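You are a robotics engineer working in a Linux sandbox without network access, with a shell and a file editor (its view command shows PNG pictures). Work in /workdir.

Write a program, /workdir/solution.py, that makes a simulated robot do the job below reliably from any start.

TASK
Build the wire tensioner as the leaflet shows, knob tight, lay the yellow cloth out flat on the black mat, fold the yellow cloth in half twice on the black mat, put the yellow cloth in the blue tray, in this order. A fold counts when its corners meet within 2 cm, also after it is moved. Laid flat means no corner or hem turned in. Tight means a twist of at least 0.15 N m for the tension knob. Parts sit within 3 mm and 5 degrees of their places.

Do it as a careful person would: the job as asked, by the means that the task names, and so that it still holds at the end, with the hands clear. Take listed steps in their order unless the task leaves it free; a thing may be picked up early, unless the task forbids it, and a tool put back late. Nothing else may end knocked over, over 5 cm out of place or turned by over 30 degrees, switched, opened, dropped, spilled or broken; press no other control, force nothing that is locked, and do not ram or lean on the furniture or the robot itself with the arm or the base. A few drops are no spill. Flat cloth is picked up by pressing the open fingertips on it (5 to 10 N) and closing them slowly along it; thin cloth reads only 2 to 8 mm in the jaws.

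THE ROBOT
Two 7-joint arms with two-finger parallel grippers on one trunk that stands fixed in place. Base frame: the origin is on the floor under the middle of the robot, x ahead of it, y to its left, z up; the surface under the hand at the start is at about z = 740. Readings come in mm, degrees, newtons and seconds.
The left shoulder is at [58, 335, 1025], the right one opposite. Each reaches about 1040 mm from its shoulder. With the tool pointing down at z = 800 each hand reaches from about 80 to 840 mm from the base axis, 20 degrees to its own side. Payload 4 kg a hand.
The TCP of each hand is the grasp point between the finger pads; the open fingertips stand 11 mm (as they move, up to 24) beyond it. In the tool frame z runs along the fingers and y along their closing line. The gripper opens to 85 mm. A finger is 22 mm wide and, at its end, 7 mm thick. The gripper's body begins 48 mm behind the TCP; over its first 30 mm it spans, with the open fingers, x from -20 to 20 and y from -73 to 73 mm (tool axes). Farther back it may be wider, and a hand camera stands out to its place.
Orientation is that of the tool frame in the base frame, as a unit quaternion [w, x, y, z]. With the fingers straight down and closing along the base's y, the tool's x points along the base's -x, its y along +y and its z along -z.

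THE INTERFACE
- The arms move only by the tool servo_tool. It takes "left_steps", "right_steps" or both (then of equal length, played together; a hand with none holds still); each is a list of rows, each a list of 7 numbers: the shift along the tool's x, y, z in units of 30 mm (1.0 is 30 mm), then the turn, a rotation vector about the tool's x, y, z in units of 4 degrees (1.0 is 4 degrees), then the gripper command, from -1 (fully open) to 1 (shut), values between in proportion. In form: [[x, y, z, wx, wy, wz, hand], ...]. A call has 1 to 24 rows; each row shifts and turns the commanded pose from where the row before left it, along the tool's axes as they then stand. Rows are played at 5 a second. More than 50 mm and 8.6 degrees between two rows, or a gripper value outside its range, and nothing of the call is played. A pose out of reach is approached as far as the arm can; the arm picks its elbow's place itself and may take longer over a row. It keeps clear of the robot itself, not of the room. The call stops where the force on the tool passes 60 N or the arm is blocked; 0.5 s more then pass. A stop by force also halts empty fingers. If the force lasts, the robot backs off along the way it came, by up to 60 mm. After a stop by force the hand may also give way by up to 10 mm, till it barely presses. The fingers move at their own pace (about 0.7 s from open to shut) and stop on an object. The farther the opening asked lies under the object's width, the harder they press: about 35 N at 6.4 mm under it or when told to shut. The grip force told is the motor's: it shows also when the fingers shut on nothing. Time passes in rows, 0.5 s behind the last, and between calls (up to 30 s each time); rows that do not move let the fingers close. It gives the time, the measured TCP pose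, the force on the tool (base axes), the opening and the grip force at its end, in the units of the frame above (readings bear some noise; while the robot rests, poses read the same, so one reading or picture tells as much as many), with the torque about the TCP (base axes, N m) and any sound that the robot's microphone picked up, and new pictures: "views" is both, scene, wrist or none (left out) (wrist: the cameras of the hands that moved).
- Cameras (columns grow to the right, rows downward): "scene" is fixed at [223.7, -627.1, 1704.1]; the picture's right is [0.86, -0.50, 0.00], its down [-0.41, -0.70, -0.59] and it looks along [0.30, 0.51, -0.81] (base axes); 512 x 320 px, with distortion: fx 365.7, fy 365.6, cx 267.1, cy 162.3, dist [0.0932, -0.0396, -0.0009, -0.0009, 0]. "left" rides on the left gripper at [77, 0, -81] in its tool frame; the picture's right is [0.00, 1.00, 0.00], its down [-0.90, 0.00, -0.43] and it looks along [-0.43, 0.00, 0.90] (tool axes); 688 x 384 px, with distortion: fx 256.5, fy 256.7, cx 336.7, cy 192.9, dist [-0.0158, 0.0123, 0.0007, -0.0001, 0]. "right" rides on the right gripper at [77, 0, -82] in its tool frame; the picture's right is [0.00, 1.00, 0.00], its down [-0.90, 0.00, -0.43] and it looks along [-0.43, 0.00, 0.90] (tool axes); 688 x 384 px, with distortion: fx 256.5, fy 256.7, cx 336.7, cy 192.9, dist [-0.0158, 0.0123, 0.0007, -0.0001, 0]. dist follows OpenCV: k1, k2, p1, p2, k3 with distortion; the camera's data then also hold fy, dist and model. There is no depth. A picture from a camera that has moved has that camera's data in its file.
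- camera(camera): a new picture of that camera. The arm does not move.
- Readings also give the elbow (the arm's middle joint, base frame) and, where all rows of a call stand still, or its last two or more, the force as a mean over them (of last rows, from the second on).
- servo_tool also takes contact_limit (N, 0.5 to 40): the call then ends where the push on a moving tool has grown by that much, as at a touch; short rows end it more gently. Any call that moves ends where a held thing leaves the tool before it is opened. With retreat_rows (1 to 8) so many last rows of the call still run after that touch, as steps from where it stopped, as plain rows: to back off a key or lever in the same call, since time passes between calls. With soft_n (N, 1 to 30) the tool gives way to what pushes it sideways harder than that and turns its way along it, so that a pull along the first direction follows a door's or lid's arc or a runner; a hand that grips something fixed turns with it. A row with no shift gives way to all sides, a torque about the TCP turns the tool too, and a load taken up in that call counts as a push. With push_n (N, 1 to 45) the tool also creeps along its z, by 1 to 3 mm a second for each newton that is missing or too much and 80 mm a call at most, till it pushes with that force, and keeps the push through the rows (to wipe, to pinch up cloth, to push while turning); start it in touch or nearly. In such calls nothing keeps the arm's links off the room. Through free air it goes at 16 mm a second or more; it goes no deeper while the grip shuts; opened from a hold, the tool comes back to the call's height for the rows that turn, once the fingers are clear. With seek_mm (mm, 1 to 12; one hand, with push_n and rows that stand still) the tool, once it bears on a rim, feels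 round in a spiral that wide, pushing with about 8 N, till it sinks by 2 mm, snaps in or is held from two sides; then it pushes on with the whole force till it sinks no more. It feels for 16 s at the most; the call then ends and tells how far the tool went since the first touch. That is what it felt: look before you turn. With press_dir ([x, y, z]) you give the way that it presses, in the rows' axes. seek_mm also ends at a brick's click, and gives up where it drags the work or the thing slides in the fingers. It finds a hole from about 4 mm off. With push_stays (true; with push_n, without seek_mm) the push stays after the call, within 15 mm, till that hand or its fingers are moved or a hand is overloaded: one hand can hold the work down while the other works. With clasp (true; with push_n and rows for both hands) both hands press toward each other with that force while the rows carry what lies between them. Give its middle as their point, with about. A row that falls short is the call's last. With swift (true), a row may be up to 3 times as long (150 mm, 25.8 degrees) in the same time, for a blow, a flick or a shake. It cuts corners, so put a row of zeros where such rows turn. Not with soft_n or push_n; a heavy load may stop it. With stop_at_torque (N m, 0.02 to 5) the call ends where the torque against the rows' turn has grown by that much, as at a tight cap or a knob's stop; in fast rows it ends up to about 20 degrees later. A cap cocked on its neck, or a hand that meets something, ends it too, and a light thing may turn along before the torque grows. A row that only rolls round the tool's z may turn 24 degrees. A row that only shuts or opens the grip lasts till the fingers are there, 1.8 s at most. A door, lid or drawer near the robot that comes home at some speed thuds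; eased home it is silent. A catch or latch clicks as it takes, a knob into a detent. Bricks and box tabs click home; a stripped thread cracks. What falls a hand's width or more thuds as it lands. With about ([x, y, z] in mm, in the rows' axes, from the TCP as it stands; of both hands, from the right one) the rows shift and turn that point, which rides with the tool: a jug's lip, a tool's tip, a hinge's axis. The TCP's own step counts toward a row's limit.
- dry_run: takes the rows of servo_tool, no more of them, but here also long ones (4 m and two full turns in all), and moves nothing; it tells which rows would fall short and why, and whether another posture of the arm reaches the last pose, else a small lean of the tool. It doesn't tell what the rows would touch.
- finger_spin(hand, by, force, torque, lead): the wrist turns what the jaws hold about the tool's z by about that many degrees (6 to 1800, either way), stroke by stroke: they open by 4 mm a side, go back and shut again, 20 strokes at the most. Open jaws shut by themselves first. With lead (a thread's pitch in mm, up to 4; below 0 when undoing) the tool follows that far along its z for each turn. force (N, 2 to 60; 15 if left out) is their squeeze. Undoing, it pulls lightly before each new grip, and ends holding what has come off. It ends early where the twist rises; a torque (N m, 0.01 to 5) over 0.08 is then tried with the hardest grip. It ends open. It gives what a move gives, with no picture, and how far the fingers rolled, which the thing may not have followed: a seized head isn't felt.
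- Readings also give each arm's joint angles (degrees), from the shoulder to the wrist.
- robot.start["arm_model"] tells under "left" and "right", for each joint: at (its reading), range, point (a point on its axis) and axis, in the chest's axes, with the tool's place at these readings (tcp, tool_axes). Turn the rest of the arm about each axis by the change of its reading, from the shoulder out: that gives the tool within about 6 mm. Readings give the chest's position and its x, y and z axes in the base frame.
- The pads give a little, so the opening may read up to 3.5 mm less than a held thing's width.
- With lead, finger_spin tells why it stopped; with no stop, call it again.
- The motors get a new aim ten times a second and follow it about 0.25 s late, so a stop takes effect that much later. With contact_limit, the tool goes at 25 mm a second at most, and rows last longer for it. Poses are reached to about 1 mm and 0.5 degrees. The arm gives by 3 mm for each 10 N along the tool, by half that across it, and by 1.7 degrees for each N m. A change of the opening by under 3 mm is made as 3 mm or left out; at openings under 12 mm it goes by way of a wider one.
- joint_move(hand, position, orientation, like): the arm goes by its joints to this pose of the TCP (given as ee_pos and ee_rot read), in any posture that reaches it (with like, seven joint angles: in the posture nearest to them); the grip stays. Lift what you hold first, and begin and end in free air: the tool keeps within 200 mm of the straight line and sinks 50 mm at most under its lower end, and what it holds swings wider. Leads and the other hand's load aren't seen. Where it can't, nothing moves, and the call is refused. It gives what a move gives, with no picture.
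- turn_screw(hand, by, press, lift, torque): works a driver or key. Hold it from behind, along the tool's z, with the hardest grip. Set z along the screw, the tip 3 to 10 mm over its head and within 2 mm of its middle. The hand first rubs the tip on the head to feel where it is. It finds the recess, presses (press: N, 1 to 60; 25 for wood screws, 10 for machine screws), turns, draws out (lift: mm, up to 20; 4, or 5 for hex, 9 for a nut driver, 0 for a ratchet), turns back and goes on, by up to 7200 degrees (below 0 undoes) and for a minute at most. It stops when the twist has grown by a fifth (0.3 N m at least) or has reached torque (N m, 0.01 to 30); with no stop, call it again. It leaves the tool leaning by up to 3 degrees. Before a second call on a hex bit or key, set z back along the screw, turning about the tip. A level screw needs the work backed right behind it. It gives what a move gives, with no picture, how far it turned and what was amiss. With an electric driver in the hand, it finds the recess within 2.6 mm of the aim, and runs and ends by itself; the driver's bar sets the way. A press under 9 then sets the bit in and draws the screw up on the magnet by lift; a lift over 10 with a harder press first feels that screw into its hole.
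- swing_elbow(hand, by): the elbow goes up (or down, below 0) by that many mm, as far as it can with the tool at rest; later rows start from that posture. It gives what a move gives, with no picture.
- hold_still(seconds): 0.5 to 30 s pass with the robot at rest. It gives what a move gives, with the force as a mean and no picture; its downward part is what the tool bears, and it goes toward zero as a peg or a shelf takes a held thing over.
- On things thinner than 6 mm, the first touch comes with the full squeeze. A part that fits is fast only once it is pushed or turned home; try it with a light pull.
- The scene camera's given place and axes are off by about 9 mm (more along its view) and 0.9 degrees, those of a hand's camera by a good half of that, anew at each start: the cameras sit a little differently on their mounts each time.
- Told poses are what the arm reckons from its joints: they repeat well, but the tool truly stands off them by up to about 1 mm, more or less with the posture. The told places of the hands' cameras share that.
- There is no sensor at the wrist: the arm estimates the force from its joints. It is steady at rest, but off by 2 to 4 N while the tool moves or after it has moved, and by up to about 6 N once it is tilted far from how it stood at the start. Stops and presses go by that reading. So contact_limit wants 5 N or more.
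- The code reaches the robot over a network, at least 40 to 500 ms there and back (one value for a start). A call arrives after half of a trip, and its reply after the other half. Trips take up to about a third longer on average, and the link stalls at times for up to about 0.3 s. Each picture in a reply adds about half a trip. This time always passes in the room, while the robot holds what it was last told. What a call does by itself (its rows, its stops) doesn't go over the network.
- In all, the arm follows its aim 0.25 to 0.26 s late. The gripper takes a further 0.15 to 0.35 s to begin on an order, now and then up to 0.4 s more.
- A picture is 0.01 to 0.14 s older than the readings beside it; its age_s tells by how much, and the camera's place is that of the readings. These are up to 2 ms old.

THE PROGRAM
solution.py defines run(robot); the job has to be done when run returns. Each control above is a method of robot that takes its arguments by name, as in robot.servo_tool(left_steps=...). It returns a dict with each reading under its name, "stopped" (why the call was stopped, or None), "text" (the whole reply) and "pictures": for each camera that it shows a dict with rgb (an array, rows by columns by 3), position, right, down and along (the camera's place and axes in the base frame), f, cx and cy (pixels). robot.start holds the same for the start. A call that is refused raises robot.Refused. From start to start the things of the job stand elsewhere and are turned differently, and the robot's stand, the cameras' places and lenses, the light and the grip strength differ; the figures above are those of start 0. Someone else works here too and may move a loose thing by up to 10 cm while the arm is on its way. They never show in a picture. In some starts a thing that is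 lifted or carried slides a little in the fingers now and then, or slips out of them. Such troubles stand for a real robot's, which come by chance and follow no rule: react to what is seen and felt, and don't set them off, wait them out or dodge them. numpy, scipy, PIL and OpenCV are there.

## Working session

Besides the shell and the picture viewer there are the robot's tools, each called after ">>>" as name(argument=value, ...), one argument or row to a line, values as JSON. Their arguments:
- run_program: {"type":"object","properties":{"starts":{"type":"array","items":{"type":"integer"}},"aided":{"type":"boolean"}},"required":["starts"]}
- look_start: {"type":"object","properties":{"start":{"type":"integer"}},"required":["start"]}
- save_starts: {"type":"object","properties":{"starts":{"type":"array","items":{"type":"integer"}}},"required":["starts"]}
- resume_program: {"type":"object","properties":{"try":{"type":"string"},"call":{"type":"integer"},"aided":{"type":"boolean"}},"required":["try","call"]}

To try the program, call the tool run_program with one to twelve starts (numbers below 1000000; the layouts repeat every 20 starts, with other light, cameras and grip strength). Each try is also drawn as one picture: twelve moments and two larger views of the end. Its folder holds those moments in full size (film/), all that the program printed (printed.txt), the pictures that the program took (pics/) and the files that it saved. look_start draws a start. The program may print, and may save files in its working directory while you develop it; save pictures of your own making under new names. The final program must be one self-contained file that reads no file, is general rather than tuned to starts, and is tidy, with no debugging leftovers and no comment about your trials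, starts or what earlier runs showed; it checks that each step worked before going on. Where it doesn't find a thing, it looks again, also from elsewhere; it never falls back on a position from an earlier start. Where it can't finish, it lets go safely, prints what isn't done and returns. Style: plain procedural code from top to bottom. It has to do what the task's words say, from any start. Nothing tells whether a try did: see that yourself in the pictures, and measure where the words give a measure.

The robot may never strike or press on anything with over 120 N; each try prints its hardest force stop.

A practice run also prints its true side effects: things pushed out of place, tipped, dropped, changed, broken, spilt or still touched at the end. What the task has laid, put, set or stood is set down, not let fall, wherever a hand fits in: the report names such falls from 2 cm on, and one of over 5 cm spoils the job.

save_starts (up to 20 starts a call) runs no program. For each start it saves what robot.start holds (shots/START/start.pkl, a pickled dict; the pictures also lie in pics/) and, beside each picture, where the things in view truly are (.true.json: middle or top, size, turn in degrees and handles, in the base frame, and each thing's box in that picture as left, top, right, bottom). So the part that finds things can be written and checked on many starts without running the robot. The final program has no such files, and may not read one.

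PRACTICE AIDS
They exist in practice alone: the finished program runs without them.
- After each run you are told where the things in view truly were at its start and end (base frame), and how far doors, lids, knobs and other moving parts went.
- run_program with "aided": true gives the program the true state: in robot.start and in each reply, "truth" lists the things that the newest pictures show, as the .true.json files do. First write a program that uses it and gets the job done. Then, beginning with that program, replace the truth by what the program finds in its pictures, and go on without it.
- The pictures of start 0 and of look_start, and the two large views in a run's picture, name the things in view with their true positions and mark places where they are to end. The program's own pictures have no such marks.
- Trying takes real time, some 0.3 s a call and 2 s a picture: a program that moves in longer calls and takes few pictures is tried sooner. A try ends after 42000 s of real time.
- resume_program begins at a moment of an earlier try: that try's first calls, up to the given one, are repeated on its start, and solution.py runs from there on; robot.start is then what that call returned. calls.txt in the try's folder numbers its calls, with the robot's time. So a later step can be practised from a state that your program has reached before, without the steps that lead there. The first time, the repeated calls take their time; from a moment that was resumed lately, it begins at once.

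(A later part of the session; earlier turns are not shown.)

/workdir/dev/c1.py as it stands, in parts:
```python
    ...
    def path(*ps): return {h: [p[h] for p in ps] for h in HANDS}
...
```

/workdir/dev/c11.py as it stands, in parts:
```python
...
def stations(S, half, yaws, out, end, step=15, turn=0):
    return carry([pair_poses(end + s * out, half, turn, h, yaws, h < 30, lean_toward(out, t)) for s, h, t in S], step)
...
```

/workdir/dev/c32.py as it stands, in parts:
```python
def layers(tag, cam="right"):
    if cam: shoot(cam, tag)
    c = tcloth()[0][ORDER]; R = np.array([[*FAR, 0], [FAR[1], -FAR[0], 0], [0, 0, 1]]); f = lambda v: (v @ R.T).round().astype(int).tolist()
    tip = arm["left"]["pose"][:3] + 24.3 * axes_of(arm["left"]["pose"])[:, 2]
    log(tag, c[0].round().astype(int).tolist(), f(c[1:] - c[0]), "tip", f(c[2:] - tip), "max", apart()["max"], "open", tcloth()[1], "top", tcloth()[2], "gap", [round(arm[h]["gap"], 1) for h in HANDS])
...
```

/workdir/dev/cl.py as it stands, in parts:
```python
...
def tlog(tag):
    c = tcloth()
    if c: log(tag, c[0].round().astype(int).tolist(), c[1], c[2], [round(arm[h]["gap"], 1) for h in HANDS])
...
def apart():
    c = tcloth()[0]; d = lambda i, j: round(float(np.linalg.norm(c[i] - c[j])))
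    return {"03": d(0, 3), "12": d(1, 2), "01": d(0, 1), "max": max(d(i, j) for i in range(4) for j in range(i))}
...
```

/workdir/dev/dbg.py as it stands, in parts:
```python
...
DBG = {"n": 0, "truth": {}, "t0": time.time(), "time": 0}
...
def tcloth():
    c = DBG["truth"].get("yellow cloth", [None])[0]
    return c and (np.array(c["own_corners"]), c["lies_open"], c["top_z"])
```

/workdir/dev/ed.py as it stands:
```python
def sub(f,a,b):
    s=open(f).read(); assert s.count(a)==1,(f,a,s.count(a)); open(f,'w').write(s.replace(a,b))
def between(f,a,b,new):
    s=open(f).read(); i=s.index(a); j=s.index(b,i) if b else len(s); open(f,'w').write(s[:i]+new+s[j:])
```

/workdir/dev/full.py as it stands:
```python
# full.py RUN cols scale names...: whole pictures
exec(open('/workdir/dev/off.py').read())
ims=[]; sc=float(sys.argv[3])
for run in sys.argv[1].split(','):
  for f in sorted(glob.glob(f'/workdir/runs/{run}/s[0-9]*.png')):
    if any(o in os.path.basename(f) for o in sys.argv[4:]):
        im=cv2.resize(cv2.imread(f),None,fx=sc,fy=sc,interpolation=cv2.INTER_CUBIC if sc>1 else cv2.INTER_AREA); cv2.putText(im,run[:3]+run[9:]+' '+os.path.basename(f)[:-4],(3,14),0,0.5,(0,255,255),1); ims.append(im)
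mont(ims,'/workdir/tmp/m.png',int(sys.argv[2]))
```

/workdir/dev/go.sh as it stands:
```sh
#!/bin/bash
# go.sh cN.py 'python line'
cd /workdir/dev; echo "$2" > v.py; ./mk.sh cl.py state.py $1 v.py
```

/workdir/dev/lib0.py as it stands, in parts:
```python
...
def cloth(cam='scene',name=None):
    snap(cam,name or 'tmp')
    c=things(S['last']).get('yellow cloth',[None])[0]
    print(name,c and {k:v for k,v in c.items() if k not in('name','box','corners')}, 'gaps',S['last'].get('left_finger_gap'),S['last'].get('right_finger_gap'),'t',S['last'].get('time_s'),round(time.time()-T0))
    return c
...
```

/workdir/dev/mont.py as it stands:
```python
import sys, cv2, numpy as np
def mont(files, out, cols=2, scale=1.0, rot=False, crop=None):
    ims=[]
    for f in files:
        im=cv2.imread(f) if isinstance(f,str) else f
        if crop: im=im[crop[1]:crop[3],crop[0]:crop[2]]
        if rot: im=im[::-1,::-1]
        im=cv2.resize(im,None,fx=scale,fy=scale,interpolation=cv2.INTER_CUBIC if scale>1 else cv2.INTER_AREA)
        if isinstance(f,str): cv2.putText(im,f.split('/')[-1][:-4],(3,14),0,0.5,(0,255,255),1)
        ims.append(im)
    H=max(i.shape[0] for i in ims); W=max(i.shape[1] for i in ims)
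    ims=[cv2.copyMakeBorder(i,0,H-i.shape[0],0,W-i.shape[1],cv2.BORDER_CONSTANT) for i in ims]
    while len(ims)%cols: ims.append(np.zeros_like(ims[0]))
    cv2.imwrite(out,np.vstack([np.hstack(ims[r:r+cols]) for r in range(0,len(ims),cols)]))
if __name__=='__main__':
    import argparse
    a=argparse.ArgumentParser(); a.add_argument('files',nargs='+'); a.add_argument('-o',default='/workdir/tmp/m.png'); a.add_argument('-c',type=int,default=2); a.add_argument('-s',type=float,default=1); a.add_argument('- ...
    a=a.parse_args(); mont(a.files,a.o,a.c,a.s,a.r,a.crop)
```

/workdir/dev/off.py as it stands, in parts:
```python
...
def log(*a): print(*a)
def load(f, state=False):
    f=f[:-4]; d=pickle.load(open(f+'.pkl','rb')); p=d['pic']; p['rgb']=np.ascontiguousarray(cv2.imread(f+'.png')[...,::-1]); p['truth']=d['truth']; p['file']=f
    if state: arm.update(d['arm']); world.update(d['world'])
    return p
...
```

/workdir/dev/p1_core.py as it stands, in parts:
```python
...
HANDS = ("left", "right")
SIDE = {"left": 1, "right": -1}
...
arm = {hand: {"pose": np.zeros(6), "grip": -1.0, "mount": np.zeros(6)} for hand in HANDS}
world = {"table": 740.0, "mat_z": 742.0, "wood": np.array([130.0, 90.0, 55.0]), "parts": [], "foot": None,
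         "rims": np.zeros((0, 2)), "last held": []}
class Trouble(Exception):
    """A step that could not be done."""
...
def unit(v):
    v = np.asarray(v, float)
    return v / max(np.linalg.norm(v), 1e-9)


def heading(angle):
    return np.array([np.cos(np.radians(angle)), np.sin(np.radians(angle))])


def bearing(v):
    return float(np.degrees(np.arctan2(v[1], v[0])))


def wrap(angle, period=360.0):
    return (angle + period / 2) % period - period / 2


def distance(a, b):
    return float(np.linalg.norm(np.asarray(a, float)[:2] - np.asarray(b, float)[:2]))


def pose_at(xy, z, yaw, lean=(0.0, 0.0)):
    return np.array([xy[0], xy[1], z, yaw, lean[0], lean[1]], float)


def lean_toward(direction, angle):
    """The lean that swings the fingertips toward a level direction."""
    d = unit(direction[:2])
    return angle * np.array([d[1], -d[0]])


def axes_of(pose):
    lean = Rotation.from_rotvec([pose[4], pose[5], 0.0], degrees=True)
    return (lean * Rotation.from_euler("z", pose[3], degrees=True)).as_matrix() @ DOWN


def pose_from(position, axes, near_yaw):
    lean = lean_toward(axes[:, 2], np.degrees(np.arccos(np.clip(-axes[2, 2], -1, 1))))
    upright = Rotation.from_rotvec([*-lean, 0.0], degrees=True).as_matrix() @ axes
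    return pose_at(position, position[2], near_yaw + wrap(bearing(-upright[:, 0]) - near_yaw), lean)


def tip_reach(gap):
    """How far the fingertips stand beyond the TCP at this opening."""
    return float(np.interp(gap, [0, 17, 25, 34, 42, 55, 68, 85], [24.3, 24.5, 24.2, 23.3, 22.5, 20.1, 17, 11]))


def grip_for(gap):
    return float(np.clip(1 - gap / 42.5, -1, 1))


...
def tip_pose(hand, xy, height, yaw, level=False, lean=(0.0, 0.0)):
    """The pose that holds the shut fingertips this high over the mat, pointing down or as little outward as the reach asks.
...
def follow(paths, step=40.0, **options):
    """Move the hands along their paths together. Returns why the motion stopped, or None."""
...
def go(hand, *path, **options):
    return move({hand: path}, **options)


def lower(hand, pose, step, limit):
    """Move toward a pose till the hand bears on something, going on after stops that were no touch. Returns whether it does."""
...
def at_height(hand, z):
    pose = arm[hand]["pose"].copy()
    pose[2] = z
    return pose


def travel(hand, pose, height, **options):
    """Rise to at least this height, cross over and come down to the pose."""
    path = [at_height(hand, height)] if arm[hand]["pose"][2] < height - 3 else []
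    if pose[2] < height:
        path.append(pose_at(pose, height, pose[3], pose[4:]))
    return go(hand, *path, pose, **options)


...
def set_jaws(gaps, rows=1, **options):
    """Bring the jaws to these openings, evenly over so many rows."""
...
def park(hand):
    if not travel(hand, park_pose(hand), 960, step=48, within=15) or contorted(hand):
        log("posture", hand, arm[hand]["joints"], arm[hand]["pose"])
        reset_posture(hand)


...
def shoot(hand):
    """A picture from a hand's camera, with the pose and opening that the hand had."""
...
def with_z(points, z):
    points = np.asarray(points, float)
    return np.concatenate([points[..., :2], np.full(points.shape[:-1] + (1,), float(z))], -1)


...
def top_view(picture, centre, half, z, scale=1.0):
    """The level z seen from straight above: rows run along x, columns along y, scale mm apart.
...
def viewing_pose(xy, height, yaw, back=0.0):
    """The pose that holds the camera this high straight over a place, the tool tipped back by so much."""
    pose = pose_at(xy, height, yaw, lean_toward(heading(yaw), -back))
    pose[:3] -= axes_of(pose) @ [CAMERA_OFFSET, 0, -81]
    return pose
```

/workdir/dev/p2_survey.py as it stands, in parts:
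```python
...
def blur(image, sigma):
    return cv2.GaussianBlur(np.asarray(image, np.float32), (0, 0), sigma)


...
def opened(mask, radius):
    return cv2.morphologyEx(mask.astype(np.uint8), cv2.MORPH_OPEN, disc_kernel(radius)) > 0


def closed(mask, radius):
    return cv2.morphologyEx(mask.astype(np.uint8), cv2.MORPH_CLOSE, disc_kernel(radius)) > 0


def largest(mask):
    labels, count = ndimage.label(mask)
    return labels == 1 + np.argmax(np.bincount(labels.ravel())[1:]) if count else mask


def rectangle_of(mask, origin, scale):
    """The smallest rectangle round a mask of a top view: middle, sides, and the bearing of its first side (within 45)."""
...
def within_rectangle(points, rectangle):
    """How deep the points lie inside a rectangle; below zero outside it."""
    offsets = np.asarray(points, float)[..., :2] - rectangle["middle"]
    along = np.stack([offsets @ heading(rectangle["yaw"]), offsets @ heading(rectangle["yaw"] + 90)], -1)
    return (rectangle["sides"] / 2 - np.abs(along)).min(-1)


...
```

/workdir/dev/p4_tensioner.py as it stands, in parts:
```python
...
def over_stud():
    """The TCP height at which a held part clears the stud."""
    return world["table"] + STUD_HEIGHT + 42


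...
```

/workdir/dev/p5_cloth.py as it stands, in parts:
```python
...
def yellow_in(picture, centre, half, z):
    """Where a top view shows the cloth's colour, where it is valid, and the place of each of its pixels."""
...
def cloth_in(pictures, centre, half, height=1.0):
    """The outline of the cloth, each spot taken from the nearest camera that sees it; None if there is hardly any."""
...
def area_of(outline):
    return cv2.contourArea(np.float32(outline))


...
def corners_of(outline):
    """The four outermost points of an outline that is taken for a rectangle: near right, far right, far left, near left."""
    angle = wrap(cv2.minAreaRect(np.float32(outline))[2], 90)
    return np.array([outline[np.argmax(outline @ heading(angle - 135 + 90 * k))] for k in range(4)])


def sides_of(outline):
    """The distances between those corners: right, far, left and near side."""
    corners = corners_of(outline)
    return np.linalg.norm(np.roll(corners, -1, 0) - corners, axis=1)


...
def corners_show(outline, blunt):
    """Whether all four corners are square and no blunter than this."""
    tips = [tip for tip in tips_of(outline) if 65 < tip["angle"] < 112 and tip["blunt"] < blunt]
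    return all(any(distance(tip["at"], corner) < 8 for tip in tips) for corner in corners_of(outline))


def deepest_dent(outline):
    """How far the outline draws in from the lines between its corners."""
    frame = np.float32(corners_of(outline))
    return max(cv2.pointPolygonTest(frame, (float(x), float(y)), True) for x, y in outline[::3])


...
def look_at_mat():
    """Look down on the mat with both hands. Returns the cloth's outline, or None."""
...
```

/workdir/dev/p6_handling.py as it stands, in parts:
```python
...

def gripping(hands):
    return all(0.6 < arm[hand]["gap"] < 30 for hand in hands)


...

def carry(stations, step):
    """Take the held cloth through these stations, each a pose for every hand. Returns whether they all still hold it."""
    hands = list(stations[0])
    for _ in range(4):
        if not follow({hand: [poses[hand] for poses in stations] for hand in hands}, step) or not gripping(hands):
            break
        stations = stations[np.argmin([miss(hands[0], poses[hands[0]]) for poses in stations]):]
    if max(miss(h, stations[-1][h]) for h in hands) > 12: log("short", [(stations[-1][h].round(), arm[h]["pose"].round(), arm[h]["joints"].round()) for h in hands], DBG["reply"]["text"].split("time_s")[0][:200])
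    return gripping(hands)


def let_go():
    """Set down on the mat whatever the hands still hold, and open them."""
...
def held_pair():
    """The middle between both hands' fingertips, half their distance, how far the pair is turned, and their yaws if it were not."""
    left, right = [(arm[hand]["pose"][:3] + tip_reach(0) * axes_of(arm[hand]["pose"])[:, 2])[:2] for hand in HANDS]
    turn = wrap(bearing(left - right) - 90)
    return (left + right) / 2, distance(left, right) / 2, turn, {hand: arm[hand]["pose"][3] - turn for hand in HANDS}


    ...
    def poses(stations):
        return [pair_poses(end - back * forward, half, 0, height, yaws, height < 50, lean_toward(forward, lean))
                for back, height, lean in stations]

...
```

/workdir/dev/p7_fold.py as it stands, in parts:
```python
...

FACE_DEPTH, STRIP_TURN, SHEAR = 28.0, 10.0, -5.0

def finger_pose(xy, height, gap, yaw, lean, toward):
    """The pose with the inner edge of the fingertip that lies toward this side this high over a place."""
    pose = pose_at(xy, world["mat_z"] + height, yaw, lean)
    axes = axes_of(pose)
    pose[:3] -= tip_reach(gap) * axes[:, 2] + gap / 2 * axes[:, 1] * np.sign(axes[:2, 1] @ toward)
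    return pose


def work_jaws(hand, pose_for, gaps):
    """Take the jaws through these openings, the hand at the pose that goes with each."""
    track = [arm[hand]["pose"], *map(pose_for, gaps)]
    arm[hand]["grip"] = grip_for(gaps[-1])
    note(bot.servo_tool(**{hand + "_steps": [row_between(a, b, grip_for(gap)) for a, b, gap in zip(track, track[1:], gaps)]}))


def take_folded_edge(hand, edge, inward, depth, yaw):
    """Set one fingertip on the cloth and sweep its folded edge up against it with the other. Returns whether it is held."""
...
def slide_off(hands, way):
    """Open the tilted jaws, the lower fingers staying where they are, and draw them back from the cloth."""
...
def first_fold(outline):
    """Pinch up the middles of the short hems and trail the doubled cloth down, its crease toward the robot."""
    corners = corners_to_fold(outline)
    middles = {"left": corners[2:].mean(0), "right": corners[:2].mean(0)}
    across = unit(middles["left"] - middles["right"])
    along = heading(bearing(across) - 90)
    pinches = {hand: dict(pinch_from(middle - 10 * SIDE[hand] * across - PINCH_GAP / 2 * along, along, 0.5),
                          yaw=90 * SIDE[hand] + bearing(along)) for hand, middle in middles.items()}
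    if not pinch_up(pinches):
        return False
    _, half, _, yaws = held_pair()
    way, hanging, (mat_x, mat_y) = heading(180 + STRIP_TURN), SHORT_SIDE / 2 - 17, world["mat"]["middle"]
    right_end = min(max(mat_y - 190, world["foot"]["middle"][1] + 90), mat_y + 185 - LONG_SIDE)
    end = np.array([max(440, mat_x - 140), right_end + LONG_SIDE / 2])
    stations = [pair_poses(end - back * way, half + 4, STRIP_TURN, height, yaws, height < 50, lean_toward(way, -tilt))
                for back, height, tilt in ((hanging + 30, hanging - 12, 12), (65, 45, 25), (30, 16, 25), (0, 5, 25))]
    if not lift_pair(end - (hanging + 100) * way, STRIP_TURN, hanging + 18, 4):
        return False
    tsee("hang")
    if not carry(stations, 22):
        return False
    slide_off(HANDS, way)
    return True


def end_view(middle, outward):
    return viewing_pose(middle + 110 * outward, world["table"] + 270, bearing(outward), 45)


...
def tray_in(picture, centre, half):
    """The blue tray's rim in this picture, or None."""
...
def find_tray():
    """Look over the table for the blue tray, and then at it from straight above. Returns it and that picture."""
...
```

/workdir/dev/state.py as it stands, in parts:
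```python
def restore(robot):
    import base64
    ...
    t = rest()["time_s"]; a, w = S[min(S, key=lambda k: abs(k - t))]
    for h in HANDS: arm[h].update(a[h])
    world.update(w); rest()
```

```bash
cd /workdir/dev; cat > mv.py <<'EOF'
exec(open('/workdir/dev/off.py').read())
import collections
for d in sorted(glob.glob('/workdir/runs/0[0-4]*_start*')):
    seen=collections.defaultdict(list)
    for f in sorted(glob.glob(d+'/s[0-9]*.pkl')):
        try: x=pickle.load(open(f,'rb'))
        except Exception: continue
        for n in ('blue tray','white tub','tensioner foot','black mat'):
            if n in x.get('truth',{}):
                t=x['truth'][n][0]; seen[n].append((os.path.basename(f)[:22],np.array(t.get('centre',t.get('top'))[:2])))
    for n,L in seen.items():
        for (fa,a),(fb,b) in zip(L,L[1:]):
            if np.linalg.norm(a-b)>8: print(os.path.basename(d),n,fa,fb,a,b)
EOF
python3 mv.py; grep -h "tray\|TROUBLE" ../runs/048_start52/log.txt | cut -c1-200; grep -H "folded?" ../runs/048_start*/log.txt | cut -c14-140; python3 full.py 048_start52 3 0.7 find_tray
```

```text
011_start5 tensioner foot s003_r_st.pkl s004_r_st.pkl [ 414. -389.] [ 413. -397.]
024_start4 white tub s034_r_look_at_mat.pkl s035_l_look_at_mat.pkl [699. 410.] [693. 416.]
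024_start4 white tub s036_r_look_at_mat.pkl s037_l_look_at_mat.pkl [693. 416.] [677. 424.]
024_start4 white tub s046_r_look_at_mat.pkl s047_l_look_at_mat.pkl [677. 425.] [664. 426.]
024_start4 white tub s058_r_look_at_mat.pkl s059_l_look_at_mat.pkl [667. 430.] [654. 430.]
024_start4 white tub s060_r_look_at_mat.pkl s061_l_look_at_mat.pkl [654. 430.] [649. 439.]
024_start8 white tub s062_r_look_at_mat.pkl s063_l_look_at_mat.pkl [738. 329.] [782. 286.]
047_start41 white tub s020_l_corner_pinch.pk s021_l_look_at_mat.pkl [592. 426.] [572. 357.]
047_start43 white tub s022_l_corner_pinch.pk s023_l_look_at_mat.pkl [855. 371.] [855. 382.]
047_start44 white tub s022_l_corner_pinch.pk s023_l_look_at_mat.pkl [699. 410.] [691. 399.]
047_start49 white tub s020_l_corner_pinch.pk s021_l_look_at_mat.pkl [634. 287.] [593. 255.]
047_start50 white tub s022_l_corner_pinch.pk s023_l_find_heap.pkl [823. 421.] [818. 441.]
[572|1254|s60] tray {'middle': array([417.8, 416.5]), 'sides': array([239.2, 219.1]), 'yaw': -6.05419921875}
[601|1339|s62] tray None
[602|1341|s63] tray {'middle': array([418.3, 418.5]), 'sides': array([239. , 221.5]), 'yaw': -6.170173645019531}
[604|1342|s64] tray None
[606|1344|s65] tray {'middle': array([417.6, 419.5]), 'sides': array([238.4, 217.7]), 'yaw': -6.009010314941406}
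[608|1345|s66] tray None
[609|1347|s67] tray None
[612|1349|s68] tray None
[612|1349|s68] TROUBLE the blue tray was not found
tart52/log.txt:[460|1015|s46] folded? [2.7 0.4 2.5 3.9] 1.022 18.7 True
tart52/log.txt:[525|1166|s52] folded? [ 1.5 13.1  4.1 -2.1] 0.912 52.3 False
tart52/log.txt:[560|1246|s57] folded? [ 1.6 25.1  0.5  3.4] 1.146 5.1 True
tart53/log.txt:[438|638|s42] folded? [-0.5  0.8  1.3  5.2] 1.01 5.0 True
tart53/log.txt:[521|904|s48] folded? [-4.  -2.   1.   8.3] 1.098 3.9 True
tart53/log.txt:[565|1002|s53] folded? [-9.2 25.6 -3.2  5.3] 1.099 7.9 True
tart54/log.txt:[339|654|s38] folded? [ 2.7 -1.4 -0.6  3.1] 1.013 3.9 True
tart54/log.txt:[403|853|s44] folded? [-7.7  9.7  3.9  4.6] 1.113 6.6 True
tart54/log.txt:[440|931|s49] folded? [-21.   22.6  -0.6   5.8] 1.148 8.4 False
tart55/log.txt:[252|518|s32] folded? [-6.  -2.7  1.6  3.6] 1.004 4.8 True
tart55/log.txt:[321|699|s38] folded? [-5.9 10.   0.2 10. ] 1.087 3.9 True
tart55/log.txt:[361|793|s43] folded? [-0.6 22.9 -0.5 -5. ] 1.15 3.3 True
tart56/log.txt:[260|451|s34] folded? [2.4 4.1 1.3 2.5] 1.033 4.5 True
tart56/log.txt:[343|714|s40] folded? [ 2.7 -6.4  0.9 -1.6] 1.05 4.4 True
tart56/log.txt:[389|830|s45] folded? [-10.5  20.2 -11.4   9.1] 1.09 8.7 False
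tart57/log.txt:[292|643|s36] folded? [-4.  -0.7  3.3  5.3] 1.006 6.5 True
tart57/log.txt:[355|820|s42] folded? [-7.4  8.4  3.7  4.1] 1.058 8.3 True
tart57/log.txt:[392|897|s47] folded? [-47.1  33.9 -11.2  -4.7] 1.108 4.0 False
tart58/log.txt:[412|981|s40] folded? [0.  1.  3.1 4.5] 1.02 5.0 True
tart58/log.txt:[482|1134|s46] folded? [5.8 4.6 5.  9.6] 1.098 5.0 True
tart58/log.txt:[521|1220|s51] folded? [ 0.1 21.6 -0.   3.3] 1.12 2.0 True
tart59/log.txt:[262|505|s32] folded? [-3.  -2.8  3.8  3.6] 1.009 4.5 True
tart59/log.txt:[342|705|s38] folded? [ 1.2 12.1  2.9  8.3] 1.104 3.7 True
tart59/log.txt:[381|792|s43] folded? [ 3.1 33.6 -5.6  4.6] 1.166 2.9 True
tart60/log.txt:[376|724|s43] folded? [2.9 5.4 2.3 0.7] 1.048 6.9 True
tart60/log.txt:[438|884|s49] folded? [ 6.4 -0.8  2.4 11.3] 1.125 4.6 True
tart60/log.txt:[477|985|s54] folded? [ 4.2  5.8 -0.1  3.6] 1.125 3.8 False
tart61/log.txt:[316|617|s42] folded? [-9.4  9.4  1.6 -5.3] 1.004 10.7 True
tart61/log.txt:[374|764|s48] folded? [-3.9  0.2  7.8 -3.1] 1.068 5.3 True
tart61/log.txt:[411|841|s53] folded? [-15.5  14.1 -11.4  -1.3] 1.067 4.0 False
tart62/log.txt:[228|467|s30] folded? [ 0.9 -2.3  2.9  3.8] 1.011 5.4 True
tart62/log.txt:[286|615|s36] folded? [-4.2 11.5  1.5  7.2] 1.092 6.9 True
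tart62/log.txt:[324|703|s41] folded? [ 0.7 21.4 -1.4 -5.8] 1.123 2.0 True
tart63/log.txt:[343|611|s42] folded? [-1.2  4.2 -2.5  1.9] 1.024 5.0 True
tart63/log.txt:[417|807|s48] folded? [-1.1  1.   3.7 -1.6] 1.056 2.3 True
tart63/log.txt:[460|899|s53] folded? [23.2 -3.8  1.  -7.2] 1.098 4.8 True
```

View /workdir/tmp/m.png

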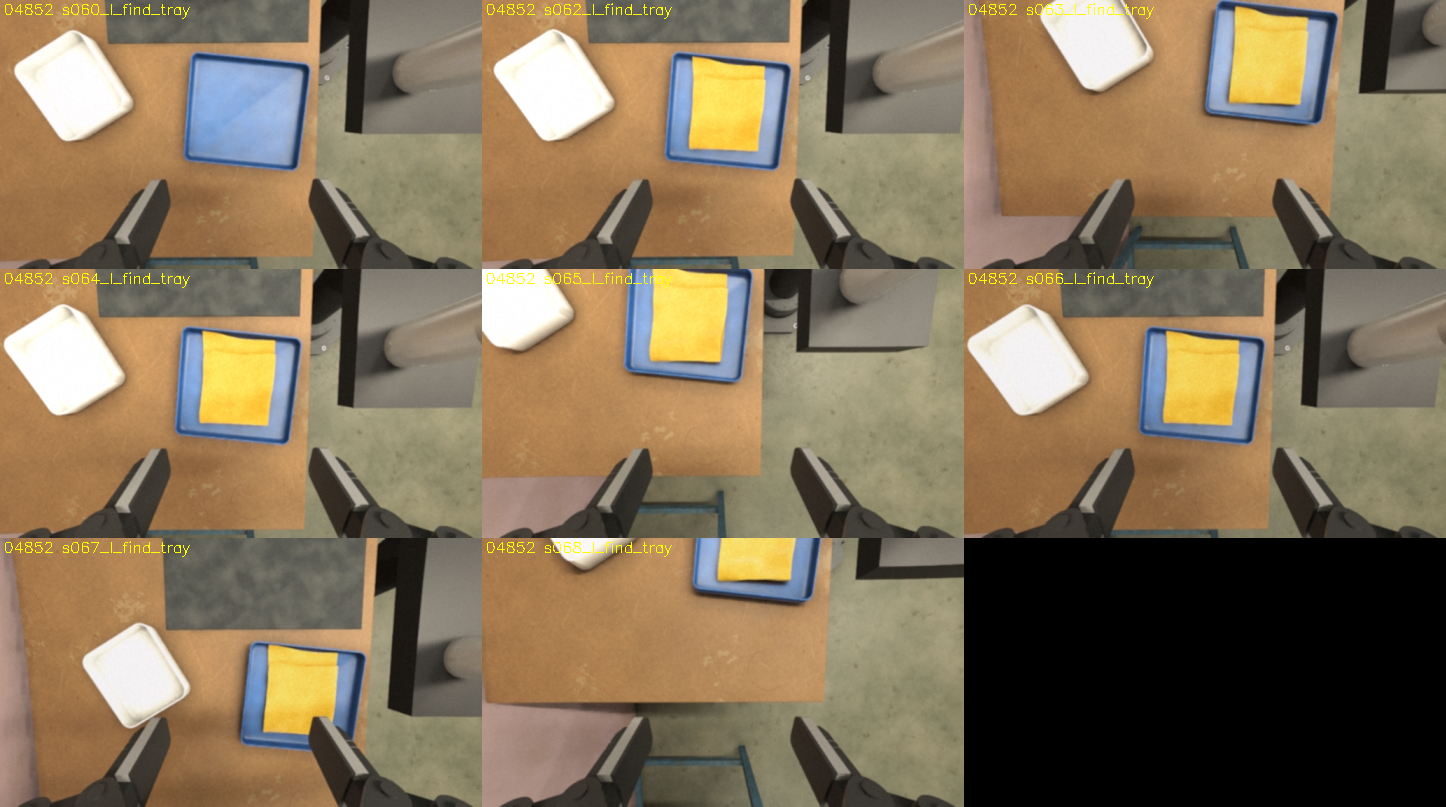

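```bash
cd /workdir/dev; cat > tr.py <<'EOF'
exec(open('/workdir/dev/off.py').read())
ims=[]
for f in sorted(glob.glob('/workdir/runs/0[4-9]*/s*find_tray.png')):
    p=load(f,True); t=p['truth'].get('blue tray'); 
    if not t: continue
    c=np.array(t[0]['centre'][:2]); rgb,valid,origin=top_view(p,c,200,765,2.0)
    r,g,b=np.moveaxis(np.log(blur(rgb,0.8)+4),-1,0); places=origin+2*np.moveaxis(np.indices(valid.shape),0,-1)
    T=dict(middle=c,sides=np.array([220.,240]),yaw=wrap(t[0]['yaw'],90))
    w=within_rectangle(places,T); m=valid&(within_rectangle(places,world['mat'])>10); rim=valid&(abs(w-4)<4); fl=valid&(w>15)&(b>r)
    q=lambda a,k: np.percentile(a[k],[5,50,95]).round(2).tolist() if k.any() else None
    got=tray_in(p,p['position'][:2],360)
    if len(sys.argv)>1: print(f[14:30],'mat',q(b-r,m),q(b-g,m),'rim',q(b-r,rim),q(b-g,rim),'floor',q(b-r,fl),q(b-g,fl), got and (got['middle']-c).round())
    else: print(f[14:30], got and ((got['middle']-c).round().tolist(), got['sides'].round().tolist(), round(got['yaw']-T['yaw'],1)))
EOF
python3 tr.py 1 | awk 'NR<9 || NR%3==0' | cut -c1-200
```

```text
040_start20/s049 mat [-0.04, -0.02, 0.0] [-0.05, -0.04, -0.02] rim [-0.56, -0.08, 0.79] [-0.3, 0.01, 0.41] floor [0.49, 0.57, 0.75] [0.28, 0.31, 0.4] [-1. -1.]
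040_start20/s050 mat [-0.04, -0.02, 0.0] [-0.05, -0.04, -0.02] rim [-0.56, 0.14, 0.78] [-0.31, 0.12, 0.4] floor [0.19, 0.51, 0.91] [0.12, 0.29, 0.46] [-1. -1.]
040_start20/s051 mat None None rim [-0.54, -0.07, 0.84] [-0.3, 0.01, 0.44] floor [0.2, 0.45, 0.83] [0.13, 0.26, 0.42] [-1. -1.]
040_start20/s052 mat [-0.04, -0.02, 0.0] [-0.05, -0.03, -0.02] rim [-0.56, -0.07, 0.81] [-0.3, 0.02, 0.41] floor [0.21, 0.53, 0.89] [0.13, 0.3, 0.45] [-1. -1.]
040_start20/s053 mat None None rim [-0.57, 0.51, 1.07] [-0.31, 0.29, 0.5] floor [0.27, 0.56, 0.86] [0.17, 0.31, 0.43] [-1. -2.]
040_start20/s054 mat [-0.04, -0.02, 0.0] [-0.05, -0.04, -0.02] rim [-0.56, -0.06, 0.85] [-0.3, 0.02, 0.42] floor [0.22, 0.54, 0.89] [0.14, 0.3, 0.46] [-1. -1.]
040_start20/s055 mat [-0.04, -0.02, 0.0] [-0.05, -0.03, -0.02] rim [-0.5, 0.48, 0.84] [-0.27, 0.28, 0.44] floor [0.19, 0.51, 0.8] [0.13, 0.29, 0.43] None
040_start20/s056 mat None None rim [-0.52, 0.47, 0.79] [-0.28, 0.27, 0.42] floor [0.25, 0.46, 0.56] [0.16, 0.27, 0.31] None
040_start34/s045 mat [0.15, 0.17, 0.19] [0.04, 0.05, 0.07] rim [-0.35, 0.11, 1.07] [-0.2, 0.1, 0.54] floor [0.51, 0.58, 0.9] [0.2, 0.23, 0.46] [1. 0.]
047_start40/s050 mat [0.05, 0.07, 0.08] [-0.03, -0.01, -0.0] rim [-0.47, 0.35, 0.99] [-0.28, 0.21, 0.47] floor [0.21, 0.57, 1.02] [0.09, 0.29, 0.48] [1. 1.]
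047_start42/s053 mat [0.04, 0.06, 0.08] [-0.03, -0.02, -0.01] rim [-0.52, 0.13, 1.03] [-0.32, 0.09, 0.49] floor [0.66, 0.78, 0.91] [0.33, 0.37, 0.42] [ 0. -2.]
047_start43/s048 mat [-0.01, 0.01, 0.03] [-0.05, -0.04, -0.02] rim [-0.5, 0.44, 0.96] [-0.29, 0.24, 0.46] floor [0.24, 0.51, 0.93] [0.13, 0.28, 0.45] [-1. -1.]
047_start45/s045 mat [0.0, 0.02, 0.04] [-0.03, -0.02, -0.01] rim [-0.51, -0.16, 0.9] [-0.28, -0.04, 0.46] floor [0.56, 0.64, 0.78] [0.3, 0.33, 0.41] [ 0. -0.]
047_start45/s048 mat [-0.0, 0.02, 0.04] [-0.03, -0.02, -0.01] rim [-0.53, -0.22, 0.82] [-0.3, -0.09, 0.42] floor [0.31, 0.6, 0.95] [0.18, 0.32, 0.47] [0. 0.]
047_start50/s061 mat [-0.0, 0.02, 0.04] [-0.04, -0.02, -0.01] rim [-0.5, 0.48, 0.91] [-0.28, 0.28, 0.46] floor [0.53, 0.61, 0.83] [0.29, 0.32, 0.43] [-0. -1.]
047_start51/s048 mat [0.05, 0.07, 0.09] [-0.01, 0.01, 0.03] rim [-0.47, -0.1, 0.9] [-0.26, -0.0, 0.47] floor [0.24, 0.61, 1.01] [0.15, 0.34, 0.5] [-0. -0.]
048_start52/s063 mat None None rim [-0.61, 0.25, 0.84] [-0.35, 0.15, 0.44] floor [0.12, 0.25, 0.52] [0.09, 0.15, 0.29] [1. 2.]
048_start52/s066 mat [-0.12, -0.11, -0.09] [-0.11, -0.1, -0.08] rim [-0.66, -0.3, 0.7] [-0.38, -0.14, 0.36] floor [0.14, 0.32, 0.79] [0.1, 0.2, 0.39] None
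048_start53/s056 mat [-0.03, -0.01, 0.01] [-0.06, -0.04, -0.03] rim [-0.54, 0.32, 0.89] [-0.3, 0.2, 0.44] floor [0.46, 0.57, 0.85] [0.26, 0.3, 0.43] [ 0. -2.]
048_start54/s054 mat [-0.0, 0.02, 0.04] [-0.04, -0.03, -0.01] rim [-0.52, -0.06, 0.82] [-0.29, 0.0, 0.42] floor [0.21, 0.52, 0.9] [0.12, 0.29, 0.45] [ 0. -1.]
048_start56/s048 mat [-0.1, -0.08, -0.07] [-0.09, -0.07, -0.06] rim [-0.64, -0.24, 0.83] [-0.35, -0.1, 0.43] floor [0.36, 0.48, 0.7] [0.22, 0.27, 0.37] [ 1. -1.]
048_start57/s052 mat [-0.04, -0.02, -0.0] [-0.05, -0.04, -0.02] rim [-1.42, 0.19, 0.82] [-1.18, 0.16, 0.42] floor [0.26, 0.52, 0.87] [0.17, 0.29, 0.45] [-1. -0.]
048_start59/s046 mat [-0.1, -0.08, -0.05] [-0.1, -0.08, -0.07] rim [-0.7, 0.55, 0.9] [-0.41, 0.3, 0.44] floor [0.58, 0.72, 0.83] [0.3, 0.34, 0.38] [ 1. -1.]
048_start60/s059 mat [-0.09, -0.07, -0.05] [-0.07, -0.06, -0.05] rim [-0.62, 0.28, 0.72] [-0.35, 0.19, 0.38] floor [0.23, 0.41, 0.83] [0.15, 0.25, 0.43] [-0. -1.]
048_start62/s044 mat [0.12, 0.14, 0.16] [0.03, 0.04, 0.06] rim [-0.39, -0.07, 0.99] [-0.21, 0.01, 0.51] floor [0.69, 0.77, 0.91] [0.37, 0.4, 0.48] [ 0. -1.]
048_start63/s058 mat [0.01, 0.03, 0.04] [-0.04, -0.02, -0.01] rim [-0.49, 0.4, 0.88] [-0.27, 0.24, 0.45] floor [0.2, 0.48, 0.99] [0.11, 0.27, 0.48] [-0.  0.]
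056_start62/s003 mat [0.12, 0.14, 0.16] [0.03, 0.04, 0.06] rim [-0.39, -0.06, 0.99] [-0.21, 0.02, 0.51] floor [0.7, 0.77, 0.91] [0.37, 0.4, 0.48] [ 0. -1.]
057_start62/s008 mat [0.12, 0.14, 0.16] [0.03, 0.04, 0.06] rim [-1.19, -0.22, 0.94] [-1.01, -0.1, 0.49] floor [0.37, 0.73, 1.02] [0.23, 0.39, 0.52] [-0. -1.]
059_start62/s003 mat [0.12, 0.14, 0.16] [0.03, 0.04, 0.06] rim [-0.39, -0.0, 0.99] [-0.21, 0.05, 0.51] floor [0.7, 0.78, 0.9] [0.37, 0.4, 0.48] [ 1. -1.]
```

```bash
cd /workdir/dev; sed -n 1,59p p2_survey.py; grep -n '"wood"' p*.py | cut -c1-170
```

```text
# ---------------------------------------------------------------- the mat and the cameras' mounts

def lab_of(rgb):
    return cv2.cvtColor(np.ascontiguousarray(rgb, np.float32) / 255, cv2.COLOR_RGB2Lab)


def blur(image, sigma):
    return cv2.GaussianBlur(np.asarray(image, np.float32), (0, 0), sigma)


def disc_kernel(radius):
    return cv2.getStructuringElement(cv2.MORPH_ELLIPSE, (2 * radius + 1, 2 * radius + 1))


def opened(mask, radius):
    return cv2.morphologyEx(mask.astype(np.uint8), cv2.MORPH_OPEN, disc_kernel(radius)) > 0


def closed(mask, radius):
    return cv2.morphologyEx(mask.astype(np.uint8), cv2.MORPH_CLOSE, disc_kernel(radius)) > 0


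def largest(mask):
    labels, count = ndimage.label(mask)
    return labels == 1 + np.argmax(np.bincount(labels.ravel())[1:]) if count else mask


def rectangle_of(mask, origin, scale):
    """The smallest rectangle round a mask of a top view: middle, sides, and the bearing of its first side (within 45)."""
    middle, sides, angle = cv2.minAreaRect(np.argwhere(mask).astype(np.float32))
    turned = wrap(angle, 90)
    if abs(wrap(angle - turned, 180)) > 45:
        sides = sides[::-1]
    return {"middle": origin + scale * np.array(middle), "sides": scale * (np.array(sides) + 1), "yaw": turned}


def within_rectangle(points, rectangle):
    """How deep the points lie inside a rectangle; below zero outside it."""
    offsets = np.asarray(points, float)[..., :2] - rectangle["middle"]
    along = np.stack([offsets @ heading(rectangle["yaw"]), offsets @ heading(rectangle["yaw"] + 90)], -1)
    return (rectangle["sides"] / 2 - np.abs(along)).min(-1)


def find_mat(pictures):
    """The big dark rectangle on the wooden top, or None."""
    votes = 0
    for picture in pictures:
        rgb, valid, origin = top_view(picture, (550, 0), 500, world["mat_z"], 2.0)
        rgb = blur(rgb, 1.0) + 4
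        wooden = np.log(rgb[..., 0] / rgb[..., 2]) > 0.3
        greenish = np.log(rgb[..., 1] ** 2 / (rgb[..., 0] * rgb[..., 2])) > 0.3
        dark = ~wooden & ~greenish & (rgb.max(-1) < 1.6 * rgb.min(-1)) & (rgb.mean(-1) < 135)
        votes = votes + valid * np.where(dark, 1, -1)
    labels, count = ndimage.label(opened(votes > 0, 12))
    for label in range(1, count + 1):
        region = ndimage.binary_fill_holes(labels == label)
        mat = rectangle_of(region, origin, 2.0)
p1_core.py:21:world = {"table": 740.0, "mat_z": 742.0, "wood": np.array([130.0, 90.0, 55.0]), "parts": [], "foot": None,
p3_parts.py:57:        world["wood"] = np.median(rgb[warm], axis=0)
p3_parts.py:58:    return world["wood"]
p3_parts.py:62:    return rgb[..., 2] > 1.9 * world["wood"][2]
p5_cloth.py:13:    wood = world["wood"] + 4
```

```bash
cd /workdir/dev; python3 - <<'EOF'
exec(open('/workdir/dev/ed.py').read())
sub('p7_fold.py','FACE_DEPTH, STRIP_TURN, SHEAR = 28.0, 10.0, -5.0','''STRIP_TURN, SHEAR = 10.0, -5.0
FACE_DEPTH, FACE_ALONG, FACE_LEAN = 24.0, 22.0, 44.0''')
sub('p7_fold.py','world["foot"]["middle"][1] + 90)','world["foot"]["middle"][1] + 120)')
between('p7_fold.py','def end_view(middle, outward):',None,'''def free_corner(hand, near, outward):
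    """Look from outside at this hand's end of the folded cloth. Returns its far corner, or None."""
    arm[hand]["grip"] = -1.0
    travel(hand, viewing_pose(near + 110 * outward, world["table"] + 270, bearing(outward), 45), over_stud(), step=48, within=15)
    outline = cloth_in([shoot(hand)], near, 150)
    if outline is None:
        return None
    return outline[np.argmax(outline @ (outward + heading(bearing(outward) - 90 * SIDE[hand])))]


def slide_to_corner(hand, corner, top, far, layers):
    """Put the open jaws over the hem that rises from a corner to its top, slide down it and shut them near the corner.

    Returns whether they hold so many layers."""
    inward, yaw = heading(bearing(far) - 90 * SIDE[hand]), bearing(far) + 180 * SIDE[hand]
    foot = with_z(corner, world["mat_z"] + 3)
    hem, fingers = unit(top - foot), unit([*inward, -1 / np.tan(np.radians(FACE_LEAN))])
    closing = unit(np.cross(hem, fingers))
    axes = np.column_stack([np.cross(closing, fingers), closing, fingers])
    spot, lean = corner - FACE_ALONG * far + FACE_DEPTH * inward, lean_toward(inward, FACE_LEAN)

    def on_hem(gap, depth=28):
        return pose_from(foot + 75 * hem - 12 * SIDE[hand] * closing + (depth - tip_reach(gap)) * fingers, axes, yaw)

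    def at_corner(gap):
        return finger_pose(spot, 10, gap, yaw, lean, -inward)

    arm[hand]["grip"] = grip_for(70)
    if not (go(hand, on_hem(70, -65), on_hem(70, -30)) and go(hand, on_hem(70), step=8)):
        log("under missed", on_hem(70), arm[hand]["pose"], arm[hand]["joints"])
        return False
    shoot(hand, "under")
    work_jaws(hand, on_hem, [60, 50, 40, 30, 30])
    if not go(hand, at_corner(30), step=6):
        log("slide missed", at_corner(30), arm[hand]["pose"], arm[hand]["joints"])
        return False
    tlayers("slid", hand)
    work_jaws(hand, at_corner, [20, 10, 0, 0, 0])
    tlayers("shut", hand)
    return layers - 0.7 < arm[hand]["gap"] < 12


def take_corner(hand, free, creased, inset, layers):
    """Raise the end of the first crease with the other hand, so that this one can take the free corner by its faces.

    Returns whether it holds all the layers there. If not, both hands have let go."""
    other, far = HANDS[hand == "left"], unit(free - creased)
    inward, yaw = heading(bearing(far) - 90 * SIDE[hand]), bearing(far) - 90 * SIDE[hand]
    edge, shift, height = creased + inset * inward, 45 * far + 22 * inward, 105
    raised = tip_pose(other, edge + shift, height, yaw, lean=lean_toward(far, 22) + lean_toward(inward, -20))
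    park(hand)
    if take_folded_edge(other, edge, far, 22, yaw) and carry([{other: raised}], 12):
        corner = free_corner(hand, free - 30 * far - 20 * inward, -inward)
        tlayers("raised", None)
        if corner is not None and distance(corner, free) < 80:
            if slide_to_corner(hand, corner, with_z(creased + shift, world["mat_z"] + height), far, layers):
                return True
            slide_off([hand], -inward)
            park(hand)
        go(other, tip_pose(other, edge, 12, yaw), step=12)
    set_jaws({other: 44})
    return False


def corner_below(near, far, way):
    """The lower layers' far corner, as the left camera sees it past the fingers that hold the upper ones; or None."""
    yellow, _, places = yellow_in(shoot("left"), near, 50, world["mat_z"] + 2)
    points = places[largest(opened(yellow, 1) & ((places - fingertips("left")) @ way > 15) & (within_rectangle(places, world["mat"]) > -8))]
    return points[np.argmax(points @ (far + way))] if len(points) > 100 else None


def second_fold(outline):
    """Turn the left half of the doubled cloth over onto the right half, corner on corner. Returns whether it got there."""
    corners = corners_of(outline)
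    if not take_corner("left", corners[2], corners[3], 12, 2):
        return False
    corner, far, span = corners[1], unit(corners[1] - corners[0]), distance(*corners[1:3]) - 40
    way, yaw = heading(bearing(far) - 90), bearing(far) + 180

    def over(back, height, lean):
        return tip_pose("left", corner - LAND[0] * far - (LAND[1] + back) * way, height, yaw, lean=lean_toward(way, lean))

    def both_over(back, height, lean, apart):
        return {"left": over(back, height, lean),
                "right": tip_pose("right", corner - (LAND[0] + apart) * far - (LAND[1] + back - 5) * way, height + 5 + 0.5 * lean,
                                  yaw - 270, lean=lean_toward(way, -20) + lean_toward(far, 9 + 0.3 * lean))}

    arc = ((0.85, 65, 25, 85), (0.68, 88, 15, 85), (0.42, 100, 5, 88), (0.2, 65, 0, 94), (0.06, 30, 0, 100))
    if not carry([both_over(share * span, *rest_of_it) for share, *rest_of_it in arc], 15, ["left"]):
        return False
    seen = corner_below(corner, far, way)
    tlayers("over", None); log("end", seen, corner)
    corner = corner if seen is None else seen
    carry([both_over(5, 18, 0, 103), both_over(0, 9, 0, 105)], 10, ["left"])
    tlayers("end", "right")
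    set_jaws({"right": 35})
    go("right", at_height("right", arm["right"]["pose"][2] + 60))
    park("right")
    landed = over(0, 9, -12)
    go("left", landed, step=10)
    place, lean = fingertips("left"), landed[4:]
    tlayers("lean", "left")
    work_jaws("left", lambda gap: finger_pose(place, 13, gap, yaw, lean, -way), [10, 20, 30, 40, 40])
    go("left", *(finger_pose(place + on * way, height, 40, yaw, lean, -way) for on, height in ((20, 27), (25, 70))), step=10)
    return True


def is_folded(outline, sides, play):
    """Whether the outline is a rectangle of this depth and width, so that no layer stands out from the others."""
    if outline is None:
        return False
    excess = sides_of(outline) - np.tile(sides, 2)
    log("folded?", excess, round(area_of(outline) / np.prod(sides), 3), round(deepest_dent(outline), 1), corners_show(outline, 9))
    return np.all(np.abs(excess) < np.tile(play, 2)) and abs(area_of(outline) / np.prod(sides) - 1) < 0.14


# ---------------------------------------------------------------- putting the cloth in the tray

TRAY_SIDES, TRAY_RIM = np.array([220.0, 240.0]), 25.0


def tray_in(picture, centre, half):
    """The blue tray's rim in this picture, or None."""
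    rgb, valid, origin = top_view(picture, centre, half, world["table"] + TRAY_RIM, 2.0)
    red, _, blue = np.moveaxis(np.log(blur(rgb, 0.8) + 4), -1, 0)
    wooden = valid & (red - blue > 0.2)
    if not wooden.any():
        return None
    labels, count = ndimage.label(closed(opened(valid & (blue - red > np.median((blue - red)[wooden]) + 0.78), 1), 5))
    for label in range(1, count + 1):
        tray = rectangle_of(labels == label, origin, 2.0)
        if np.abs(np.sort(tray["sides"]) - TRAY_SIDES).max() < 25:
            return tray
    return None


def find_tray():
    """Look over the table for the blue tray, and then at it from straight above. Returns it and that picture."""
    arm["left"]["grip"] = -1.0
    for spot in ((-70, 370), (60, 480), (-140, 500), (60, 280), (0, 600)):
        xy = world["mat"]["middle"] + spot
        for _ in range(3):
            travel("left", viewing_pose(xy, world["table"] + 400, 90, 20), over_stud(), step=48, within=15)
            picture = shoot("left")
            tray = tray_in(picture, xy, 360)
            log("tray", tray)
            if tray is None:
                break
            if distance(tray["middle"], xy) < 50:
                return tray, picture
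            xy = tray["middle"]
    raise Trouble("the blue tray was not found")


def put_in_tray(outline):
    """Let the folded cloth hang from its four corners and trail it down across the tray's floor. Returns whether it got there."""
    corners = corners_of(outline)
    if not take_corner("right", corners[1], corners[0], 25, 4):
        return False
    set_jaws({"left": 30})
    go("left", at_height("left", arm["left"]["pose"][2] + 60))
    tray, _ = find_tray()
    go("left", pose_at((320, tray["middle"][1] + 230), 1090, 90), step=48, within=15)
    start, diagonal, far = fingertips("right"), unit(corners[3] - corners[1]), bearing(corners[1] - corners[0])
    way, turn = heading(tray["yaw"] - 48), tray["yaw"]
    end = tray["middle"] + 64 * way
    lifting = [tip_pose("right", start + on * diagonal, height, far - 180, lean=lean_toward(heading(far + 90), 42))
               for on, height in ((10, 50), (60, 150), (110, 235))]
    laying = [tip_pose("right", end - back * way, height, turn - 180, lean=lean_toward(heading(turn + 90), 40))
              for back, height in ((170, 245), (150, 175), (70, 88), (20, 30), (0, 6))]
    if not (carry([{"right": pose} for pose in lifting], 15) and carry([{"right": pose} for pose in laying], 20)):
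        return False
    tlayers("laid", "right")
    slide_off(["right"], heading(turn - 90))
    tlayers("off", "right")
    park("right")
    return True


def pat_corners(outline):
    """Press the folded cloth's four corners down on each other with the shut fingers."""
    corners = corners_of(outline)
    spot = corners[1] + PAT * unit(corners[3] - corners[1])
    arm["left"]["grip"] = 1.0
    yaw = bearing(corners[1] - corners[0]) + 135
    if travel("left", tip_pose("left", spot, 45, yaw), over_stud(), step=48):
        lower("left", tip_pose("left", spot, 3, yaw), 4, 7)
        go("left", tip_pose("left", spot, 45, yaw), step=10)
''')
sub('p6_handling.py','''def carry(stations, step):
    """Take the held cloth through these stations, each a pose for every hand. Returns whether they all still hold it."""
    hands = list(stations[0])
    for _ in range(4):
        if not follow({hand: [poses[hand] for poses in stations] for hand in hands}, step) or not gripping(hands):''','''def carry(stations, step, holders=None):
    """Take the held cloth through these stations, each a pose for every hand. Returns whether all, or the holders, still hold it."""
    hands = list(stations[0])
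    for _ in range(4):
        if not follow({hand: [poses[hand] for poses in stations] for hand in hands}, step) or not gripping(holders or hands):''')
sub('p6_handling.py','''[:200])
    return gripping(hands)''','''[:200])
    return gripping(holders or hands)''')
sub('p6_handling.py','''    left, right = [(arm[hand]["pose"][:3] + tip_reach(0) * axes_of(arm[hand]["pose"])[:, 2])[:2] for hand in HANDS]
''','''    left, right = map(fingertips, HANDS)
''')
sub('p6_handling.py','''def gripping(hands):''','''def fingertips(hand):
    """The place over which the hand's shut fingertips stand."""
    return (arm[hand]["pose"][:3] + tip_reach(0) * axes_of(arm[hand]["pose"])[:, 2])[:2]


def gripping(hands):''')
open('cl.py','a').write('''
LAND, PAT = (33, 36), 14
def tlayers(tag, cam):
    if cam: shoot(cam, tag)
    if not tcloth(): return
    c = tcloth()[0]
    if "order" not in DBG: return tlog(tag)
    c = c[DBG["order"]]; far = heading(DBG["far"]); R = np.array([[*far, 0], [far[1], -far[0], 0], [0, 0, 1]]); f = lambda v: (v @ R.T).round().astype(int).tolist()
    h = DBG.get("holder", "left"); tip = arm[h]["pose"][:3] + 24.3 * axes_of(arm[h]["pose"])[:, 2]
    log(tag, c[0].round().astype(int).tolist(), f(c[1:] - c[0]), "tip", f(c[2:] - tip), "max", apart()["max"], "open", tcloth()[1], "top", tcloth()[2], "gap", [round(arm[h]["gap"], 1) for h in HANDS])
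def name_layers(outline):
    c = tcloth()[0]; o = np.argsort(c[:, 1]); a, b = sorted(o[:2], key=lambda i: c[i, 2])
    near = lambda i: min(o[2:], key=lambda j: (abs(i - j) == 2))
    DBG["order"] = [a, b, near(b), near(a)]; k = corners_of(outline); DBG["far"] = bearing(k[1] - k[0]); DBG["holder"] = "left"
''')
open('c33.py','w').write('''def tray_job(outline):
    DBG["holder"] = "right"
    for _ in range(2):
        if put_in_tray(outline): break
        log("FAIL tray"); let_go(); outline = look_at_mat(); tlayers("AGAIN", None)
        if not is_folded(outline, (150, 166), (20, 22)): return
    else: return
    tray, picture = find_tray(); outline = cloth_in([picture], tray["middle"], 200, 4); tlayers("TRAY", None); is_folded(outline, (150, 166), (20, 22))
    log("inside", round(within_rectangle(outline, tray).min()))
    pat_corners(outline); find_tray(); tlayers("END", None)
def fold_job(outline):
    name_layers(outline); tlayers("FOLD1", None)
    if not second_fold(outline): return log("FAIL fold2")
    outline = look_at_mat(); tlayers("FOLD2", None); ok = is_folded(outline, (150, 166), (20, 22)); log("CHECK2", ok, apart()["max"])
    tray_job(outline)
def run(robot):
    restore(robot); exec(V, globals())
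    fold_job(cloth_in([shoot(h) for h in HANDS], world["mat"]["middle"], 330))
''')
EOF
python3 tr.py | grep -c None; python3 tr.py | grep None; python3 tr.py | awk 'NR%8==0'; ./go.sh c33.py 'V = ""'
```

```text
4
040_start20/s055 None
040_start20/s056 None
048_start52/s067 None
048_start52/s068 None
040_start20/s056 None
047_start42/s054 ([1.0, -2.0], [242.0, 223.0], -0.3)
047_start45/s048 ([-0.0, 0.0], [242.0, 222.0], 0.0)
048_start52/s062 ([1.0, -0.0], [242.0, 221.0], -0.0)
048_start53/s058 ([0.0, -2.0], [242.0, 225.0], 0.2)
048_start57/s052 ([-1.0, -0.0], [242.0, 222.0], -0.3)
048_start61/s058 ([-0.0, -1.0], [242.0, 222.0], -1.0)
056_start62/s007 ([1.0, -1.0], [242.0, 222.0], -0.4)
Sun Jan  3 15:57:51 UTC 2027
```

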